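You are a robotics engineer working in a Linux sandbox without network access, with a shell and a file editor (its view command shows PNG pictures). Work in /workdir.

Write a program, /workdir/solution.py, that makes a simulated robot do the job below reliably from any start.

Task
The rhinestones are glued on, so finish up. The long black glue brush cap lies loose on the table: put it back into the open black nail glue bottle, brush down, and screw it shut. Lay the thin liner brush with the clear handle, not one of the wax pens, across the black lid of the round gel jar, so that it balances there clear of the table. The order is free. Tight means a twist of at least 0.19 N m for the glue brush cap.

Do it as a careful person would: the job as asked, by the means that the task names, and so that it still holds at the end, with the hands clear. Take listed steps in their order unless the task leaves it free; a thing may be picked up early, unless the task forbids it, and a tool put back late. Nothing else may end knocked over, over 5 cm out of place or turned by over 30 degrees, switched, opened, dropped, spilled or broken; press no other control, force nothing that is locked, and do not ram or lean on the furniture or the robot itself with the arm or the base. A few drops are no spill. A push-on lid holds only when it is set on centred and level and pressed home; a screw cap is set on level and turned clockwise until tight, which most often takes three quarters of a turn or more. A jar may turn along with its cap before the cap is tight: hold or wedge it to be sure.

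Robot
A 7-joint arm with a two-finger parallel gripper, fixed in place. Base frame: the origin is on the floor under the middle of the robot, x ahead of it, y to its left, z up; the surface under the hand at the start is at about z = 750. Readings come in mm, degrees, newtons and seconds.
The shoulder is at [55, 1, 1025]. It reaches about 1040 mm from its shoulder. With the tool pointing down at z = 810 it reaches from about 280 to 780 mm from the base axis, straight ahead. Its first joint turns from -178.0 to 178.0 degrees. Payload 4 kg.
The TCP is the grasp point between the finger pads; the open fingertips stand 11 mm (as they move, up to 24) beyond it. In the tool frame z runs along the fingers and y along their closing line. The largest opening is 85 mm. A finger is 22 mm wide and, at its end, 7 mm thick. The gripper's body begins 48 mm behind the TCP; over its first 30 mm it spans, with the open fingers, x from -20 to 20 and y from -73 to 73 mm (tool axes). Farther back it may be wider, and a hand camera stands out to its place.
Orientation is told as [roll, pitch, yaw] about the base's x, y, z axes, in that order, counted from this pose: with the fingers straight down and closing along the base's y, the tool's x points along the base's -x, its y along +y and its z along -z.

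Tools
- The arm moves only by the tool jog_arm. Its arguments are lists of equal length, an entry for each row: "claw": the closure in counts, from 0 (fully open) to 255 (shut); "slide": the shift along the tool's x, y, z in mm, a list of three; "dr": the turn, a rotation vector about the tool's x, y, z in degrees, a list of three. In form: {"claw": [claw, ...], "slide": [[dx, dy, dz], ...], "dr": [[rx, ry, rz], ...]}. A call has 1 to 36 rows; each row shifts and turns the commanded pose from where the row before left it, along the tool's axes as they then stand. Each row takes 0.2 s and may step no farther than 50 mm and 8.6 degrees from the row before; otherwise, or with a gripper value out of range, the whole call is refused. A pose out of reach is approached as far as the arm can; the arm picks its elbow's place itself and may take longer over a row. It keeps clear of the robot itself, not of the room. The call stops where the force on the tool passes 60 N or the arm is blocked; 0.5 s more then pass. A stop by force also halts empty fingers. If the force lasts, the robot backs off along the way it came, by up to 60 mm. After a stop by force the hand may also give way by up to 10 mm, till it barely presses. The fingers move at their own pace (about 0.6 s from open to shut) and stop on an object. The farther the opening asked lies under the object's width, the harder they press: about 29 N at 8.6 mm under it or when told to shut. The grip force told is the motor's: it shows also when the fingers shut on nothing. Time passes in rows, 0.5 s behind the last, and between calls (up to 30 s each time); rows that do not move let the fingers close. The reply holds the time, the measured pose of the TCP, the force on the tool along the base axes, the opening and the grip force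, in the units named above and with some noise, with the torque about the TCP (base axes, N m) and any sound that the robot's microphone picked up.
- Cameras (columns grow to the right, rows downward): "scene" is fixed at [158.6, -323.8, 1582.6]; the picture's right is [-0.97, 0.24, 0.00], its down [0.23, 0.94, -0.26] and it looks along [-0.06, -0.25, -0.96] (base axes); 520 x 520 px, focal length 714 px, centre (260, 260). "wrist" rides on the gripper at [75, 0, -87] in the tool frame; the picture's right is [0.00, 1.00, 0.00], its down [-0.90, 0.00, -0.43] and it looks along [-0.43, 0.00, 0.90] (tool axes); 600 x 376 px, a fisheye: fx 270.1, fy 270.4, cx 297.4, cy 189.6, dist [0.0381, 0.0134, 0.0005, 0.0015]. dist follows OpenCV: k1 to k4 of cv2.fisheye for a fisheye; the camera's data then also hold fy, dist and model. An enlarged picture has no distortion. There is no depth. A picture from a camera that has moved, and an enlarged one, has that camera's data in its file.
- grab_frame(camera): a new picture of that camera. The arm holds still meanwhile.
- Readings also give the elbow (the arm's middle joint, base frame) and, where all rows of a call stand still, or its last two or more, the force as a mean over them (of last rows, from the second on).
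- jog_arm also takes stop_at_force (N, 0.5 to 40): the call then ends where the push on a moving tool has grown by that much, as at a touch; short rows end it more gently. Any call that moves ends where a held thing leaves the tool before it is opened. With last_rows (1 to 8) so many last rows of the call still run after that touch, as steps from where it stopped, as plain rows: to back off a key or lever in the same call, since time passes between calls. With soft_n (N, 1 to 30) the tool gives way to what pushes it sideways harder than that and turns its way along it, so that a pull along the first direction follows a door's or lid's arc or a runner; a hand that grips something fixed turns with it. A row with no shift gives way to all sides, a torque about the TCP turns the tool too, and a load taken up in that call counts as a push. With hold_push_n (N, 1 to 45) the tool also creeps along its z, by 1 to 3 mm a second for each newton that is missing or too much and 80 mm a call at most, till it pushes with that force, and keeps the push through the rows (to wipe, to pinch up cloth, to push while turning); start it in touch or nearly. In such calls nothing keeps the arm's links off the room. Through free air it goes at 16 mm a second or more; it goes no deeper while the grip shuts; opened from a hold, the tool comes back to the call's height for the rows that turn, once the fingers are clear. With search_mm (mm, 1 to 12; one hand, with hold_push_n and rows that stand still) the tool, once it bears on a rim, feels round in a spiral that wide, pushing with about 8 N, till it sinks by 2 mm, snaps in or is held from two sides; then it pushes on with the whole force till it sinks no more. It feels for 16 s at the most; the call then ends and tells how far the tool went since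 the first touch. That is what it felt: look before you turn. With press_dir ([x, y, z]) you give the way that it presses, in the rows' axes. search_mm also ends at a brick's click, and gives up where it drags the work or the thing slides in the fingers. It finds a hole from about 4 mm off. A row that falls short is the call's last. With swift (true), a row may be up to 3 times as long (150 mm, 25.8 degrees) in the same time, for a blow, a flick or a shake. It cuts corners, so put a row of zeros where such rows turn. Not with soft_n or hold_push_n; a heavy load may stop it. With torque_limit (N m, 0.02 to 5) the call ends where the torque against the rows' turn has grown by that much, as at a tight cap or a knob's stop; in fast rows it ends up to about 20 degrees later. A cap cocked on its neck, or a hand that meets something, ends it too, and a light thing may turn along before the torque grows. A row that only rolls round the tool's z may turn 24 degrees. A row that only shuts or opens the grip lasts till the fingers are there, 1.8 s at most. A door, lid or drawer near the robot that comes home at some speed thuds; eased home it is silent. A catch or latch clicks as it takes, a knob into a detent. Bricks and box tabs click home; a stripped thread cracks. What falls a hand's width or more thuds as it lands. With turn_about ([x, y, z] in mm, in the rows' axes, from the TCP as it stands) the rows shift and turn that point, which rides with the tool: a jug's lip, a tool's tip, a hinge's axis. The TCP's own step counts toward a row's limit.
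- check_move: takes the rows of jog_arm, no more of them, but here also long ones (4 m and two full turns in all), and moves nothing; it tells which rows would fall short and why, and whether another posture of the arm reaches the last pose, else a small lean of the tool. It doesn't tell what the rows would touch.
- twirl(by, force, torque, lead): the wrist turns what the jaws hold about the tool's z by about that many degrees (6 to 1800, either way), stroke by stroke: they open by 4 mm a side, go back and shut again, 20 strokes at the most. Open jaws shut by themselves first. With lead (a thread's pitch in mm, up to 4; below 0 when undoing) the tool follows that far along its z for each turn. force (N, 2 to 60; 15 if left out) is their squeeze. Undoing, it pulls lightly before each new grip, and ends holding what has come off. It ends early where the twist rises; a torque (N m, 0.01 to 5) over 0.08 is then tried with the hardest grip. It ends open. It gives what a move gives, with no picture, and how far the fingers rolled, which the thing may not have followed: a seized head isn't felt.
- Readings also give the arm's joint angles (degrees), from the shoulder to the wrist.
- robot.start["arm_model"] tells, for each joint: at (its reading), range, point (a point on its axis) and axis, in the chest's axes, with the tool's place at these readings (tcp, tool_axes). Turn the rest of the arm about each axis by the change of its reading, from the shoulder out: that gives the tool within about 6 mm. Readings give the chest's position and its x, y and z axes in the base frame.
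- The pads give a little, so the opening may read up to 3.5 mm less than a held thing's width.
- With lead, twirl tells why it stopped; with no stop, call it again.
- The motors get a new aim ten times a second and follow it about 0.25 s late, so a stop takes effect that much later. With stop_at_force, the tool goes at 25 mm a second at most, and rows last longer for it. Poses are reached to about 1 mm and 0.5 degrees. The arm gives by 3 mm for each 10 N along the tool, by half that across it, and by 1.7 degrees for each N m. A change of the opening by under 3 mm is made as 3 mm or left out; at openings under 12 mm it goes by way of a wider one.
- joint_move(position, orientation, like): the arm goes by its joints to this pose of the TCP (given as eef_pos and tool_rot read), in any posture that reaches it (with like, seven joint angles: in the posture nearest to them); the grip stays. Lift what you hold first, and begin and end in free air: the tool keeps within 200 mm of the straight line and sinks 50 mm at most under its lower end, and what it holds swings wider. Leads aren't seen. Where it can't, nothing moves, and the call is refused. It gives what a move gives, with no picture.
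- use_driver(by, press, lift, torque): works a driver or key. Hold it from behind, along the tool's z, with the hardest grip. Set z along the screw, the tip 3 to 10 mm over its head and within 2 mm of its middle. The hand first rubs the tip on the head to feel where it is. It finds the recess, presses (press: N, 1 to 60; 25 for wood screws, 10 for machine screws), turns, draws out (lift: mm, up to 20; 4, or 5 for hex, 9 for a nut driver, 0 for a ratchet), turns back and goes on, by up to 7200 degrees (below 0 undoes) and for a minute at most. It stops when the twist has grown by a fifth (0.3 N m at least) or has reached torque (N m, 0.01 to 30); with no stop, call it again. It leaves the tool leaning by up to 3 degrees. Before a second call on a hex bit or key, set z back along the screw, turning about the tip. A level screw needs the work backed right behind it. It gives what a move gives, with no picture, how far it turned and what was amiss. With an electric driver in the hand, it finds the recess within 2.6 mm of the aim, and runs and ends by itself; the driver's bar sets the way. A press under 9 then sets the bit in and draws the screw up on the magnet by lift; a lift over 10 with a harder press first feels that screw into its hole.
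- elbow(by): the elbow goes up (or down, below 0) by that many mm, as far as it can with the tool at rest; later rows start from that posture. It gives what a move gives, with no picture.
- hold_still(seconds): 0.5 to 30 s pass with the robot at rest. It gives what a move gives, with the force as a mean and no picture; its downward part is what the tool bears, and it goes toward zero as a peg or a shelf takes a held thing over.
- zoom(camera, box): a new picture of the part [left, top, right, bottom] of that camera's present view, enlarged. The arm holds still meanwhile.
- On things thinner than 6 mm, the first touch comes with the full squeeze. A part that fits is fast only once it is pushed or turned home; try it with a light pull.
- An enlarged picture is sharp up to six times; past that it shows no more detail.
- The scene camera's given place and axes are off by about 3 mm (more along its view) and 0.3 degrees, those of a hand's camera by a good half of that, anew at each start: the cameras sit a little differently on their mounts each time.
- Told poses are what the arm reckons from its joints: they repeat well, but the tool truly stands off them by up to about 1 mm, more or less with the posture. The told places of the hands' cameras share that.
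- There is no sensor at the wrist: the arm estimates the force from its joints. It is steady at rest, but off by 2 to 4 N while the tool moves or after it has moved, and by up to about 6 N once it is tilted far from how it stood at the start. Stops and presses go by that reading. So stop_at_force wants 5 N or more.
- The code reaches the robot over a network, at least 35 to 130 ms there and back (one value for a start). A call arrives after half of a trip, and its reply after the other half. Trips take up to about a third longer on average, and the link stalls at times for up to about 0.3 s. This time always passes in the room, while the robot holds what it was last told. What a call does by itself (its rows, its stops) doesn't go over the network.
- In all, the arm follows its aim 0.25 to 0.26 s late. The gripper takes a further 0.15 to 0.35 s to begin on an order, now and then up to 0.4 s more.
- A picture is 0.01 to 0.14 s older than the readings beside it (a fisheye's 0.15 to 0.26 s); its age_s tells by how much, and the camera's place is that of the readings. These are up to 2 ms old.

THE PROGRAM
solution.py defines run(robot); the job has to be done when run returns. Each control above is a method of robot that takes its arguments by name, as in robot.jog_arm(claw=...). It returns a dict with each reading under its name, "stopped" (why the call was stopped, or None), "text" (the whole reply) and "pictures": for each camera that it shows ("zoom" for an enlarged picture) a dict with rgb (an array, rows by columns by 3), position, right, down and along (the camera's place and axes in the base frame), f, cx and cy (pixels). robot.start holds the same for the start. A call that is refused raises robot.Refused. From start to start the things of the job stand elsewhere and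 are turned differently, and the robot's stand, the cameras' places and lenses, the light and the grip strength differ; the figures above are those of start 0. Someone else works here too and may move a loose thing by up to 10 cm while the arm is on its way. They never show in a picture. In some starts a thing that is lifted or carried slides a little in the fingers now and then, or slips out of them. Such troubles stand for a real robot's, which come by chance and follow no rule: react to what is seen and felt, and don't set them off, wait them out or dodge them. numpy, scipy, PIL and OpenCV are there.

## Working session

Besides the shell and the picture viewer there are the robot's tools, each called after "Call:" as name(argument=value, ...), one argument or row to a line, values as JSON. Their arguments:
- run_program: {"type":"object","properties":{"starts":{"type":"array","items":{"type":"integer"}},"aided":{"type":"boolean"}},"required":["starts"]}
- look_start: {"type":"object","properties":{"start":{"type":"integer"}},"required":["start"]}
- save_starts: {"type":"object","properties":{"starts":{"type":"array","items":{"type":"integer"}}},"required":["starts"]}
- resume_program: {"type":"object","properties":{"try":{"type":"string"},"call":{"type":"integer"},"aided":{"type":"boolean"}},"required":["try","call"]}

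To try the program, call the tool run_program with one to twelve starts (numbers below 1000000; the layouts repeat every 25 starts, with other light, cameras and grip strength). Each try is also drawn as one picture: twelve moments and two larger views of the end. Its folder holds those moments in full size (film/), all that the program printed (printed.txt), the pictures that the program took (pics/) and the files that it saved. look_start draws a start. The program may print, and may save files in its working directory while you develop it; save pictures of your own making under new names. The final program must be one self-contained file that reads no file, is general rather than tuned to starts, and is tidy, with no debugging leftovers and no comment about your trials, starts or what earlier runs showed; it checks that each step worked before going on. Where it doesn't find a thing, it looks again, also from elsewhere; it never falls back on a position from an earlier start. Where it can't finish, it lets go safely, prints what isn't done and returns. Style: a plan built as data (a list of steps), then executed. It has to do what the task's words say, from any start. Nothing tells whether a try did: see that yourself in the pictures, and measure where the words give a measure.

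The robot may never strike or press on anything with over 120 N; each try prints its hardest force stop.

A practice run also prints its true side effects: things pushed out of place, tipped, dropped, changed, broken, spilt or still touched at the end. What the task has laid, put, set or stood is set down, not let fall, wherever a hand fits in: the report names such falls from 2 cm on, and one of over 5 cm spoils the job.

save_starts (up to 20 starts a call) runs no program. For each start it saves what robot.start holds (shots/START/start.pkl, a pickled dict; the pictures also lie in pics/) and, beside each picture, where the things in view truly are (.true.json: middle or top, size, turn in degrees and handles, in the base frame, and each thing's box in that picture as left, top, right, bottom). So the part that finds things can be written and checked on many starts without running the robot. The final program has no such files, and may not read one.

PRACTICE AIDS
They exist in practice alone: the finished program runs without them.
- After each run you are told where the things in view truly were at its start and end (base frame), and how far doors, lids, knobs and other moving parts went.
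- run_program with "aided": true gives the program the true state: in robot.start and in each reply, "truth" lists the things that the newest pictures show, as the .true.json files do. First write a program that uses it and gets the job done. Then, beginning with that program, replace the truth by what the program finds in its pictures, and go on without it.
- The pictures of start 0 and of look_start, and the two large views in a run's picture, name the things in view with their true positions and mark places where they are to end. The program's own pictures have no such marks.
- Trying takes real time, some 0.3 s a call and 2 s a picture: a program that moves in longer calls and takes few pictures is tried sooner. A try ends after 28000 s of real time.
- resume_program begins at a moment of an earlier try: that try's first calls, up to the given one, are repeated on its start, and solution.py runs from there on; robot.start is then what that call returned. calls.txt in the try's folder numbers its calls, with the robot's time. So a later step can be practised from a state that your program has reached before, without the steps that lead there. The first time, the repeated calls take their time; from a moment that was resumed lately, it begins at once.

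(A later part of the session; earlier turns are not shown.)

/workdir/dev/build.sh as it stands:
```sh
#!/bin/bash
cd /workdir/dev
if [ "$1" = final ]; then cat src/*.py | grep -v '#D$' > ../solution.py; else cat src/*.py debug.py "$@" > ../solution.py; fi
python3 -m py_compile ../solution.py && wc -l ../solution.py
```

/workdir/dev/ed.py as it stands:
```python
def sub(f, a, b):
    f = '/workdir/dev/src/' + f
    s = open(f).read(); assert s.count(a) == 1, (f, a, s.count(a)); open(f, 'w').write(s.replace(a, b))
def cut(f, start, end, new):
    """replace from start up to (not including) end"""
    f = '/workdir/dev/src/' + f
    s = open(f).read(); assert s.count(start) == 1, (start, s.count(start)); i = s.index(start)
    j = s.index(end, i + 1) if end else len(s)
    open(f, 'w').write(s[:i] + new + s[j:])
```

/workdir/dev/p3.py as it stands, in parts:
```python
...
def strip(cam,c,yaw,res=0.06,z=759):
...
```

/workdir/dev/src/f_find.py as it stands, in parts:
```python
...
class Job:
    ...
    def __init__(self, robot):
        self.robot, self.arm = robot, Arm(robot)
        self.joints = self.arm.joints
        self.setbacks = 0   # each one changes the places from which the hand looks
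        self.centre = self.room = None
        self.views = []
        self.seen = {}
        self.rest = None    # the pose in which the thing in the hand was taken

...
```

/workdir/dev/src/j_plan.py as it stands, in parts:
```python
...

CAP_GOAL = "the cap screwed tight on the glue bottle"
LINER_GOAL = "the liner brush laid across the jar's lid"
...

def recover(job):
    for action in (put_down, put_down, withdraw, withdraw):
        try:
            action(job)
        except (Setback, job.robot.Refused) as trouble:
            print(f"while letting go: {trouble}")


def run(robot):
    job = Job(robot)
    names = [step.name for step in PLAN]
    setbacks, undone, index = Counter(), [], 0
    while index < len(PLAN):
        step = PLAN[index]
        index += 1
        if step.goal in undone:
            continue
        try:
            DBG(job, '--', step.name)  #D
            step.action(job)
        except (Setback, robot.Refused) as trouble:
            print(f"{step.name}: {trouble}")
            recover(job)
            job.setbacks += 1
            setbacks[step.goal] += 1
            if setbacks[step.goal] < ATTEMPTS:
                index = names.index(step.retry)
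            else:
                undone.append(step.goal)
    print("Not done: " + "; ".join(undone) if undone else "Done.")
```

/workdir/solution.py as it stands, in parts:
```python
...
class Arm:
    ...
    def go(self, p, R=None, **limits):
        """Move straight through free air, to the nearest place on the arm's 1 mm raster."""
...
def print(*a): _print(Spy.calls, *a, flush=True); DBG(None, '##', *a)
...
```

Call:
run_program(
  starts=[85,86,87,88],
  aided=true,
)

```text
start 85: the program ran to its end; ended at 524 s after 277 calls; force stops 0; side effects: none; picture: runs/044_start85/film.png
truly, at the start (base frame, mm): nail glue bottle middle [120.0, -501.0, 778.0], turned -83.0 degrees; liner brush middle [231.0, -599.0, 755.0], turned 85.0 degrees; gel jar lid middle [116.0, -646.0, 789.0], turned 0.0 degrees; pearl wax pen middle [349.0, -480.0, 755.0], turned -67.0 degrees; nail drill handpiece middle [547.0, -465.0, 766.0], turned 0.0 degrees; handpiece cradle middle [550.0, -465.0, 761.0], turned 0.0 degrees
truly, at the end (base frame, mm): nail glue bottle middle [123.0, -504.0, 778.0], turned -19.0 degrees; liner brush middle [99.0, -633.0, 800.0], turned 163.0 degrees; gel jar lid middle [116.0, -646.0, 789.0], turned 0.0 degrees; primer brush cap middle [75.0, -533.0, 787.0], turned 8.0 degrees; glue brush cap middle [123.0, -504.0, 803.0], turned 49.0 degrees; builder gel jar middle [116.0, -646.0, 770.0], turned 0.0 degrees; primer bottle middle [75.0, -533.0, 774.0], turned 8.0 degrees; blue wax pen middle [56.0, -533.0, 756.0], turned 97.0 degrees; cotton swab middle [71.0, -486.0, 752.0], turned 102.0 degrees; drill power switch middle [-132.0, -543.0, 822.0], turned to -13.0 degrees (shut -13.0, open 13.0); direction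 slider middle [-140.0, -503.0, 825.0], slid to 0.0 (shut 0.0, open 14.0); quilted arm rest middle [216.0, -792.0, 772.0]; speed dial middle [-191.0, -542.0, 826.0], turned to 0.0 degrees (shut 0.0, open 270.0); nail drill control box middle [-170.0, -525.0, 785.0], turned 0.0 degrees; gel curing lamp middle [-180.0, -825.0, 800.0], turned 0.0 degrees; ninety second button middle [-140.0, -880.0, 850.0], slid to -0.0 (shut 0.0, open 2.0)
truly, parts that move: direction slider slides from 0 (shut) to 14 (open) mm: 0 at the start, 0 to 0 on the way, 0 at the end; drill power switch turns from -13 (shut) to 13 (open) degrees: -13 at the start, -13 to -13 on the way, -13 at the end; speed dial turns from 0 (shut) to 270 (open) degrees: 0 at the start, 0 to 0 on the way, 0 at the end; dust collector switch turns from -13 (shut) to 13 (open) degrees: -13 at the start, -13 to -13 on the way, -13 at the end; sanding band turns from 0 (shut) to 360 (open) degrees: -0 at the start, -0 to -0 on the way, -0 at the end; ninety second button slides from 0 (shut) to 2 (open) mm: -0 at the start, -0 to -0 on the way, -0 at the end
42 DROP cap [262.7, -594.4, 901.8] [-10.7, -10.0, 85.5]
44 aim the cap: it slipped out of the fingers
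241 DROP liner [114.8, -644.7, 898.2] [0.0, 0.2, 162.4]
243 lay the liner: it slipped out of the fingers
267 find the liner: no liner in sight
277 Done.
277 cpu 122 calls 277

start 86: the program ran to its end; ended at 560 s after 302 calls; force stops 0; side effects: liner brush was dropped, not set down; glue bottle/cap was dropped, not set down; picture: runs/044_start86/film.png
truly, at the start (base frame, mm): nail glue bottle middle [290.0, -578.0, 778.0], turned -19.0 degrees; liner brush middle [125.0, -504.0, 755.0], turned -4.0 degrees; gel jar lid middle [66.0, -646.0, 789.0], turned 0.0 degrees; pearl wax pen middle [299.0, -480.0, 755.0], turned -67.0 degrees; nail drill handpiece middle [497.0, -465.0, 766.0], turned 0.0 degrees; handpiece cradle middle [500.0, -465.0, 761.0], turned 0.0 degrees; sanding band middle [581.0, -465.0, 766.0], turned to -0.0 degrees (shut 0.0, open 360.0); glue brush cap middle [230.0, -567.0, 759.0], turned 0.0 degrees
truly, at the end (base frame, mm): nail glue bottle middle [307.0, -583.0, 778.0], turned 40.0 degrees; liner brush middle [70.0, -646.0, 800.0], turned -4.0 degrees; gel jar lid middle [66.0, -646.0, 789.0], turned 0.0 degrees; primer brush cap middle [25.0, -533.0, 787.0], turned 8.0 degrees; builder gel jar middle [66.0, -646.0, 770.0], turned 0.0 degrees; primer bottle middle [25.0, -533.0, 774.0], turned 8.0 degrees; blue wax pen middle [6.0, -533.0, 756.0], turned 97.0 degrees; cotton swab middle [21.0, -486.0, 752.0], turned 102.0 degrees; quilted arm rest middle [166.0, -792.0, 772.0]; drill power switch middle [-182.0, -543.0, 822.0], turned to -13.0 degrees (shut -13.0, open 13.0); direction slider middle [-190.0, -503.0, 825.0], slid to 0.0 (shut 0.0, open 14.0); glue brush cap middle [307.0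, -583.0, 803.0], turned 3.0 degrees; speed dial middle [-241.0, -542.0, 826.0], turned to 0.0 degrees (shut 0.0, open 270.0); nail drill control box middle [-220.0, -525.0, 785.0], turned 0.0 degrees; pearl wax pen middle [299.0, -480.0, 755.0], turned -67.0 degrees; coiled cord middle [111.0, -405.0, 678.0]
truly, parts that move: sanding band turns from 0 (shut) to 360 (open) degrees: -0 at the start, -0 to -0 on the way, -0 at the end; direction slider slides from 0 (shut) to 14 (open) mm: 0 at the start, 0 to 0 on the way, 0 at the end; drill power switch turns from -13 (shut) to 13 (open) degrees: -13 at the start, -13 to -13 on the way, -13 at the end; speed dial turns from 0 (shut) to 270 (open) degrees: 0 at the start, 0 to 0 on the way, 0 at the end; dust collector switch turns from -13 (shut) to 13 (open) degrees: -13 at the start, -13 to -13 on the way, -13 at the end
43 DROP cap [259.9, -585.5, 922.2] [-20.8, 27.2, 76.8]
45 aim the cap: it slipped out of the fingers
251 DROP liner [118.6, -503.3, 898.9] [-0.1, 0.0, 176.1]
253 take the liner: it slipped out of the fingers
302 Done.
302 cpu 76 calls 302

start 87: the program ran to its end; ended at 535 s after 291 calls; force stops 0; side effects: none; picture: runs/044_start87/film.png
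truly, at the start (base frame, mm): nail glue bottle middle [144.0, -532.0, 778.0], turned 4.0 degrees; liner brush middle [31.0, -574.0, 755.0], turned -67.0 degrees; gel jar lid middle [16.0, -646.0, 789.0], turned 0.0 degrees; nail drill handpiece middle [447.0, -465.0, 766.0], turned 0.0 degrees; handpiece cradle middle [450.0, -465.0, 761.0], turned 0.0 degrees; pearl wax pen middle [249.0, -480.0, 755.0], turned -67.0 degrees; cherry brush cap middle [585.0, -565.0, 789.0], turned -14.0 degrees; glue brush cap middle [180.0, -567.0, 759.0], turned 0.0 degrees; cherry polish bottle middle [585.0, -565.0, 774.0], turned -14.0 degrees; cotton swab middle [492.0, -628.0, 752.0], turned 14.0 degrees
truly, at the end (base frame, mm): nail glue bottle middle [130.0, -512.0, 778.0], turned 65.0 degrees; liner brush middle [19.0, -647.0, 800.0], turned -8.0 degrees; gel jar lid middle [16.0, -646.0, 789.0], turned 0.0 degrees; primer brush cap middle [-25.0, -533.0, 787.0], turned 8.0 degrees; builder gel jar middle [16.0, -646.0, 770.0], turned 0.0 degrees; primer bottle middle [-25.0, -533.0, 774.0], turned 8.0 degrees; glue brush cap middle [130.0, -512.0, 803.0], turned -45.0 degrees; blue wax pen middle [-44.0, -533.0, 756.0], turned 97.0 degrees; cotton swab middle [-29.0, -486.0, 752.0], turned 102.0 degrees; quilted arm rest middle [116.0, -792.0, 772.0]; drill power switch middle [-232.0, -543.0, 822.0], turned to -13.0 degrees (shut -13.0, open 13.0); direction slider middle [-240.0, -503.0, 825.0], slid to 0.0 (shut 0.0, open 14.0); speed dial middle [-291.0, -542.0, 826.0], turned to 0.0 degrees (shut 0.0, open 270.0); nail drill control box middle [-270.0, -525.0, 785.0], turned 0.0 degrees; pearl wax pen middle [249.0, -480.0, 755.0], turned -67.0 degrees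; coiled cord middle [61.0, -405.0, 678.0]
truly, parts that move: direction slider slides from 0 (shut) to 14 (open) mm: 0 at the start, 0 to 0 on the way, 0 at the end; drill power switch turns from -13 (shut) to 13 (open) degrees: -13 at the start, -13 to -13 on the way, -13 at the end; speed dial turns from 0 (shut) to 270 (open) degrees: 0 at the start, 0 to 0 on the way, 0 at the end; sanding band turns from 0 (shut) to 360 (open) degrees: -0 at the start, -0 to -0 on the way, -0 at the end
41 DROP cap [169.6, -577.7, 909.7] [-23.5, 4.9, 68.3]
43 aim the cap: it slipped out of the fingers
240 DROP liner [28.6, -569.5, 805.3] [0.0, -0.1, 112.4]
242 take the liner: it slipped out of the fingers
291 Done.
291 cpu 75 calls 291

start 88: the program ran to its end; ended at 502 s after 263 calls; force stops 0; side effects: liner brush was dropped, not set down; picture: runs/044_start88/film.png
truly, at the start (base frame, mm): nail glue bottle middle [341.0, -596.0, 778.0], turned 35.0 degrees; liner brush middle [131.0, -524.0, 755.0], turned -67.0 degrees; gel jar lid middle [116.0, -596.0, 789.0], turned 0.0 degrees; direction slider middle [-140.0, -453.0, 825.0], slid to 0.0 (shut 0.0, open 14.0); drill power switch middle [-132.0, -493.0, 822.0], turned to -13.0 degrees (shut -13.0, open 13.0); speed dial middle [-191.0, -492.0, 826.0], turned to 0.0 degrees (shut 0.0, open 270.0); nail drill control box middle [-170.0, -475.0, 785.0], turned 0.0 degrees; primer brush cap middle [75.0, -483.0, 787.0], turned 8.0 degrees; blue wax pen middle [56.0, -483.0, 756.0], turned 97.0 degrees; primer bottle middle [75.0, -483.0, 774.0], turned 8.0 degrees; cotton swab middle [71.0, -436.0, 752.0], turned 102.0 degrees; builder gel jar middle [116.0, -596.0, 770.0],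 turned 0.0 degrees; gel curing lamp middle [-180.0, -775.0, 800.0], turned 0.0 degrees; nail drill control box cord middle [-450.0, -463.0, 761.0]; coiled cord middle [161.0, -355.0, 678.0]; dust collector switch middle [-385.0, -700.0, 827.0], turned to -13.0 degrees (shut -13.0, open 13.0)
truly, at the end (base frame, mm): nail glue bottle middle [338.0, -598.0, 778.0], turned 95.0 degrees; liner brush middle [127.0, -598.0, 800.0], turned -8.0 degrees; gel jar lid middle [116.0, -596.0, 789.0], turned 0.0 degrees; primer brush cap middle [75.0, -483.0, 787.0], turned 8.0 degrees; builder gel jar middle [116.0, -596.0, 770.0], turned 0.0 degrees; primer bottle middle [75.0, -483.0, 774.0], turned 8.0 degrees; blue wax pen middle [56.0, -483.0, 756.0], turned 97.0 degrees; cotton swab middle [71.0, -436.0, 752.0], turned 102.0 degrees; quilted arm rest middle [216.0, -742.0, 772.0]; drill power switch middle [-132.0, -493.0, 822.0], turned to -13.0 degrees (shut -13.0, open 13.0); glue brush cap middle [338.0, -598.0, 803.0], turned 85.0 degrees; direction slider middle [-140.0, -453.0, 825.0], slid to 0.0 (shut 0.0, open 14.0); speed dial middle [-191.0, -492.0, 826.0], turned to 0.0 degrees (shut 0.0, open 270.0); nail drill control box middle [-170.0, -475.0, 785.0], turned 0.0 degrees; gel curing lamp middle [-180.0, -775.0, 800.0], turned 0.0 degrees; pearl wax pen middle [349.0, -430.0, 755.0], turned -67.0 degrees
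truly, parts that move: direction slider slides from 0 (shut) to 14 (open) mm: 0 at the start, 0 to 0 on the way, 0 at the end; drill power switch turns from -13 (shut) to 13 (open) degrees: -13 at the start, -13 to -13 on the way, -13 at the end; speed dial turns from 0 (shut) to 270 (open) degrees: 0 at the start, 0 to 0 on the way, 0 at the end; dust collector switch turns from -13 (shut) to 13 (open) degrees: -13 at the start, -13 to -13 on the way, -13 at the end; ninety second button slides from 0 (shut) to 2 (open) mm: -0 at the start, -0 to -0 on the way, -0 at the end; sixty second button slides from 0 (shut) to 2 (open) mm: -0 at the start, -0 to -0 on the way, -0 at the end; thirty second button slides from 0 (shut) to 2 (open) mm: -0 at the start, -0 to -0 on the way, -0 at the end; sanding band turns from 0 (shut) to 360 (open) degrees: -0 at the start, -0 to -0 on the way, -0 at the end
41 DROP cap [298.0, -565.7, 917.5] [-2.1, 27.4, 104.2]
43 aim the cap: it slipped out of the fingers
228 DROP liner [114.1, -595.8, 897.8] [-0.1, 0.0, 172.2]
230 lay the liner: it slipped out of the fingers
257 find the liner: no liner in sight
263 Done.
263 cpu 123 calls 263
```

```bash
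cd /workdir; grep -v -E "recognise|held|in view" runs/044_start86/log.txt | cut -c1-150 | sed -n 8,75p; grep -h -E "heard|DROP|set down" runs/044_start8[578]/log.txt | cut -c1-120
```

```text
 25 cap grip 13 15.00 2.25 
 35 touch 749.35 [1.10 -0.01 0.00] 
 37 grip 18.40 
 39 -- aim the cap 
 43 ## DROP cap [259.90 -585.50 922.20] [-20.80 27.20 76.80] 
 45 ## aim the cap: it slipped out of the fingers 
 47 -- survey 
 61 -- find the bottle  C[238, -533, 759]t90 B[290, -578]y-19t0
 64 -- gauge the bottle 
 70 bottle 289.98 -578.30 [-0.25 -0.03 0.59] 
 70 -- find the cap 
 73 -- make room 
 73 shift [289.98 -578.30 802.00] [309.98 -578.30 802.00] 
 81 bottle grip 22.30 
 87 set down [0.42 -1.00 0.10] 
 99 bottle 310.44 -580.22 [0.06 -0.05 0.02] 
 99 -- take the cap 
 99 cap grip 13 15.00 4.09 
107 touch 749.13 [0.46 -0.04 0.00] 
109 grip 17.60 
111 -- aim the cap 
120 hover [-58.00 44.00 -1.00 130.00 -20.00 -70.00 2.00] 
124 -- set the cap on 
125 peck [0.00 0.00] 2.65 [-0.78 0.86] 
128 lifted 1.00  C[309, -578, 821]t1 B[310, -580]y-19t0 rel313
130 miss [-0.88 1.65] 
132 peck [1 -2] -2.02 [0.33 -1.40] 
135 lifted 6.50  C[310, -579, 817]t1 B[310, -580]y-19t1 rel313
139 -- find the cap's top 
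151 top [310.43 -580.47 857.21] 0.52  C[310, -581, 810]t0 B[310, -581]y-19t0 rel313
151 -- screw the cap down 
162 top [309.91 -580.46 854.45] 0.68  C[310, -580, 808]t0 B[310, -580]y-22t0 rel77
174 top [309.29 -580.91 852.07] 0.64  C[310, -580, 806]t0 B[310, -580]y-25t0 rel200
185 top [308.54 -580.75 850.03] 0.64  C[309, -580, 803]t0 B[309, -580]y-44t0 rel340
199 top [305.79 -582.47 850.17] 0.54  C[306, -582, 803]t0 B[306, -582]y77t0 rel338
199 -- tighten the cap 
210 pressed 0.50 45.60 [0.71 -0.83 23.83] 632.30 
215    ! [] stopped in row 3: the torque grew by the amount asked; the c 
215 tight True 3.70 42.70 [0.51 -0.63 24.43] 
221 top [307.21 -583.21 850.74] 0.07  C[307, -583, 803]t0 B[307, -583]y40t0 rel323
221 -- survey again 
233 -- find the jar  C[307, -583, 803]t0 B[307, -583]y40t0 rel323
236 -- find the liner 
240 -- take the liner 
240 liner grip -5 0.00 -0.18 
247 touch 750.07 [0.05 0.74 0.00] 
249 grip 9.20 
251 ## DROP liner [118.60 -503.30 898.90] [-0.10 0.00 176.10] 
252    ! [heard: thud] None 
253 ## take the liner: it slipped out of the fingers 
255 -- survey again 
267 -- find the jar  C[307, -583, 803]t0 B[307, -583]y40t0 rel323
270 -- find the liner 
274 -- take the liner 
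274 liner grip -5 0.00 -0.19 
281 touch 749.81 [0.08 1.07 0.00] 
283 grip 9.20 
285 -- lay the liner 
285 laying 0.00 
291 in hand [1.08 -0.37 0.00] 8.80 
293 set down [-0.34 0.10 -0.50] 
298 -- check the liner 
302 check [0.29 0.02 4.50] 
302 ## Done. 
302 ## cpu 76 calls 302 
 42 ## DROP cap [262.70 -594.40 901.80] [-10.70 -10.00 85.50] 
 43    ! [heard: thud] None 
241 ## DROP liner [114.80 -644.70 898.20] [0.00 0.20 162.40] 
 41 ## DROP cap [169.60 -577.70 909.70] [-23.50 4.90 68.30] 
 82 set down [-0.08 -0.28 -0.30] 
240 ## DROP liner [28.60 -569.50 805.30] [0.00 -0.10 112.40] 
282 set down [0.45 -1.02 -0.20] 
 41 ## DROP cap [298.00 -565.70 917.50] [-2.10 27.40 104.20] 
 42    ! [heard: thud] None 
228 ## DROP liner [114.10 -595.80 897.80] [-0.10 0.00 172.20] 
```

```bash
cd /workdir/dev; python3 - <<'E'
from ed import *
sub('f_find.py','''        self.setbacks = 0   # each one changes the places from which the hand looks
''','''        # A picture that shows nothing usable raises one of the last two.
        self.troubles = Setback, robot.Refused, ValueError, cv2.error
        self.setbacks = 0   # each one changes the places from which the hand looks
''')
sub('j_plan.py','except (Setback, job.robot.Refused) as trouble:','except job.troubles as trouble:')
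sub('j_plan.py','except (Setback, robot.Refused) as trouble:','except job.troubles as trouble:')
sub('j_plan.py','''def recover(job):
    for action''','''def recover(job):
    """Get the hand empty and clear of the things; either part has a second go."""
    for action''')
E
./build.sh final; cd ..; grep -n -i -E "DBG|SAVE|truth|open\(|pickle|json|debug|trial|start [0-9]|#D|import " solution.py; awk 'length($0)>100' solution.py | wc -l; python3 - <<'E'
import re
s=open('/workdir/solution.py').read()
print('triple blanks',len(re.findall(r'\n\n\n\n',s)),'trailing ws',len(re.findall(r' \n',s)))
print('\n'.join(l.strip() for l in s.split('\n') if '#' in l and '-----' not in l))
print(s[s.index('CAP_GOAL = '):])
E
md5sum solution.py; cp solution.py dev/final_candidate.py
```

```text
1380 ../solution.py
5:from collections import Counter, namedtuple
6:from functools import partial
7:from itertools import product
9:import cv2
10:import numpy as np
11:from scipy import ndimage
12:from scipy.spatial.transform import Rotation
0
triple blanks 0 trailing ws 0
# The things of the job as turned shapes: (distance along the axis, radius).
LID_RING = 17.9         # radius of the ring printed on the jar's lid
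LID = TABLE + 45        # heights: the jar's lid,
MOUTH = TABLE + 57      # the bottle's mouth,
LOOSE = TABLE + 108     # the cap's top when it is set on,
HOME = TABLE + 101      # and when it is screwed home
# For each thing: its matcher, the height of its centre, its reach from there,
# the step in which its heading is searched, and the match that makes sure of it.
ARM_REST = 51       # the height taken for very wide things, whose outline does not tell it
GIVE = 0.68         # mm that the aim has to lie deeper for each newton of push
self.load = []      # the ends of the thing in the hand, in the tool's axes
HOVER = TABLE + 148     # the hand travels at this height or above
# For a close look: how much to show around the thing, and its place in the tool's axes.
# A picture that shows nothing usable raises one of the last two.
self.setbacks = 0   # each one changes the places from which the hand looks
self.rest = None    # the pose in which the thing in the hand was taken
CAP_ENDS = (-30, CAP_LENGTH - 30)       # top and brush tip, from the point that is sighted
SKIRT = HANDLE[-1][0] / CAP_LENGTH      # where the handle ends, as a share of the cap's length
THREAD_PUSH = 10        # N while the cap runs down its thread
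HOLDING_PUSH = 46       # N with which the table keeps the bottle from turning,
LEAST_PUSH = 34         # and the least that will do
TIGHT = 0.22            # N m: the 0.19 that are asked, and room for the error of the reading
BALANCE = 0.47          # where the liner balances, as a share of its length from the blunt end
# After a setback the work goes on from the step named in retry.
CAP_GOAL = "the cap screwed tight on the glue bottle"
LINER_GOAL = "the liner brush laid across the jar's lid"
ATTEMPTS = 8

# After a setback the work goes on from the step named in retry.
Step = namedtuple("Step", "goal name action retry")
PLAN = [
    Step(CAP_GOAL, "survey", survey, "survey"),
    Step(CAP_GOAL, "find the bottle", partial(find, name="bottle"), "find the cap's top"),
    Step(CAP_GOAL, "gauge the bottle", gauge_bottle, "survey"),
    Step(CAP_GOAL, "find the cap", partial(find, name="cap"), "find the cap's top"),
    Step(CAP_GOAL, "make room", make_room, "survey"),
    Step(CAP_GOAL, "take the cap", take_cap, "survey"),
    Step(CAP_GOAL, "aim the cap", aim_cap, "survey"),
    Step(CAP_GOAL, "set the cap on", set_cap_on, "survey"),
    Step(CAP_GOAL, "find the cap's top", find_top, "survey"),
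    Step(CAP_GOAL, "screw the cap down", screw_down, "find the cap's top"),
    Step(CAP_GOAL, "tighten the cap", tighten, "find the cap's top"),
    Step(LINER_GOAL, "survey again", survey, "survey again"),
    Step(LINER_GOAL, "find the jar", partial(find, name="jar"), "survey again"),
    Step(LINER_GOAL, "find the liner", partial(find, name="liner"), "check the liner"),
    Step(LINER_GOAL, "take the liner", take_liner, "survey again"),
    Step(LINER_GOAL, "lay the liner", lay_liner, "survey again"),
    Step(LINER_GOAL, "check the liner", check_liner, "survey again"),
]


def put_down(job):
    """Empty the hand: on the spot if it is low over the table, else on a place seen to be free."""
    arm = job.arm
    arm.jog([arm.STILL])
    if arm.load and arm.p[2] < job.rest[0][2] + 30:
        set_down(job, at_height(arm.p, job.rest[0][2]))
    elif arm.load:
        arm.line(arm.p + max(0, HOVER - 24 - arm.lowest(arm.p, arm.R)) * UP, step=8)
        survey(job)
        lay_aside(job)


def withdraw(job):
    """Take any push off, open the fingers a little and lift the hand; a load touches down first."""
    arm = job.arm
    if arm.load:
        arm.touch(TABLE)
    if arm.push > 7:
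        arm.press(arm.p, arm.R, 2)
    if not arm.opening and arm.gap > 4:
        arm.grip(arm.gap + 13)
    rise(job)


def recover(job):
    """Get the hand empty and clear of the things; either part has a second go."""
    for action in (put_down, put_down, withdraw, withdraw):
        try:
            action(job)
        except job.troubles as trouble:
            print(f"while letting go: {trouble}")


def run(robot):
    job = Job(robot)
    names = [step.name for step in PLAN]
    setbacks, undone, index = Counter(), [], 0
    while index < len(PLAN):
        step = PLAN[index]
        index += 1
        if step.goal in undone:
            continue
        try:
            step.action(job)
        except job.troubles as trouble:
            print(f"{step.name}: {trouble}")
            recover(job)
            job.setbacks += 1
            setbacks[step.goal] += 1
            if setbacks[step.goal] < ATTEMPTS:
                index = names.index(step.retry)
            else:
                undone.append(step.goal)
    print("Not done: " + "; ".join(undone) if undone else "Done.")

7c8c0bb6b8a9510f978e0b0cd0b92029  solution.py
```

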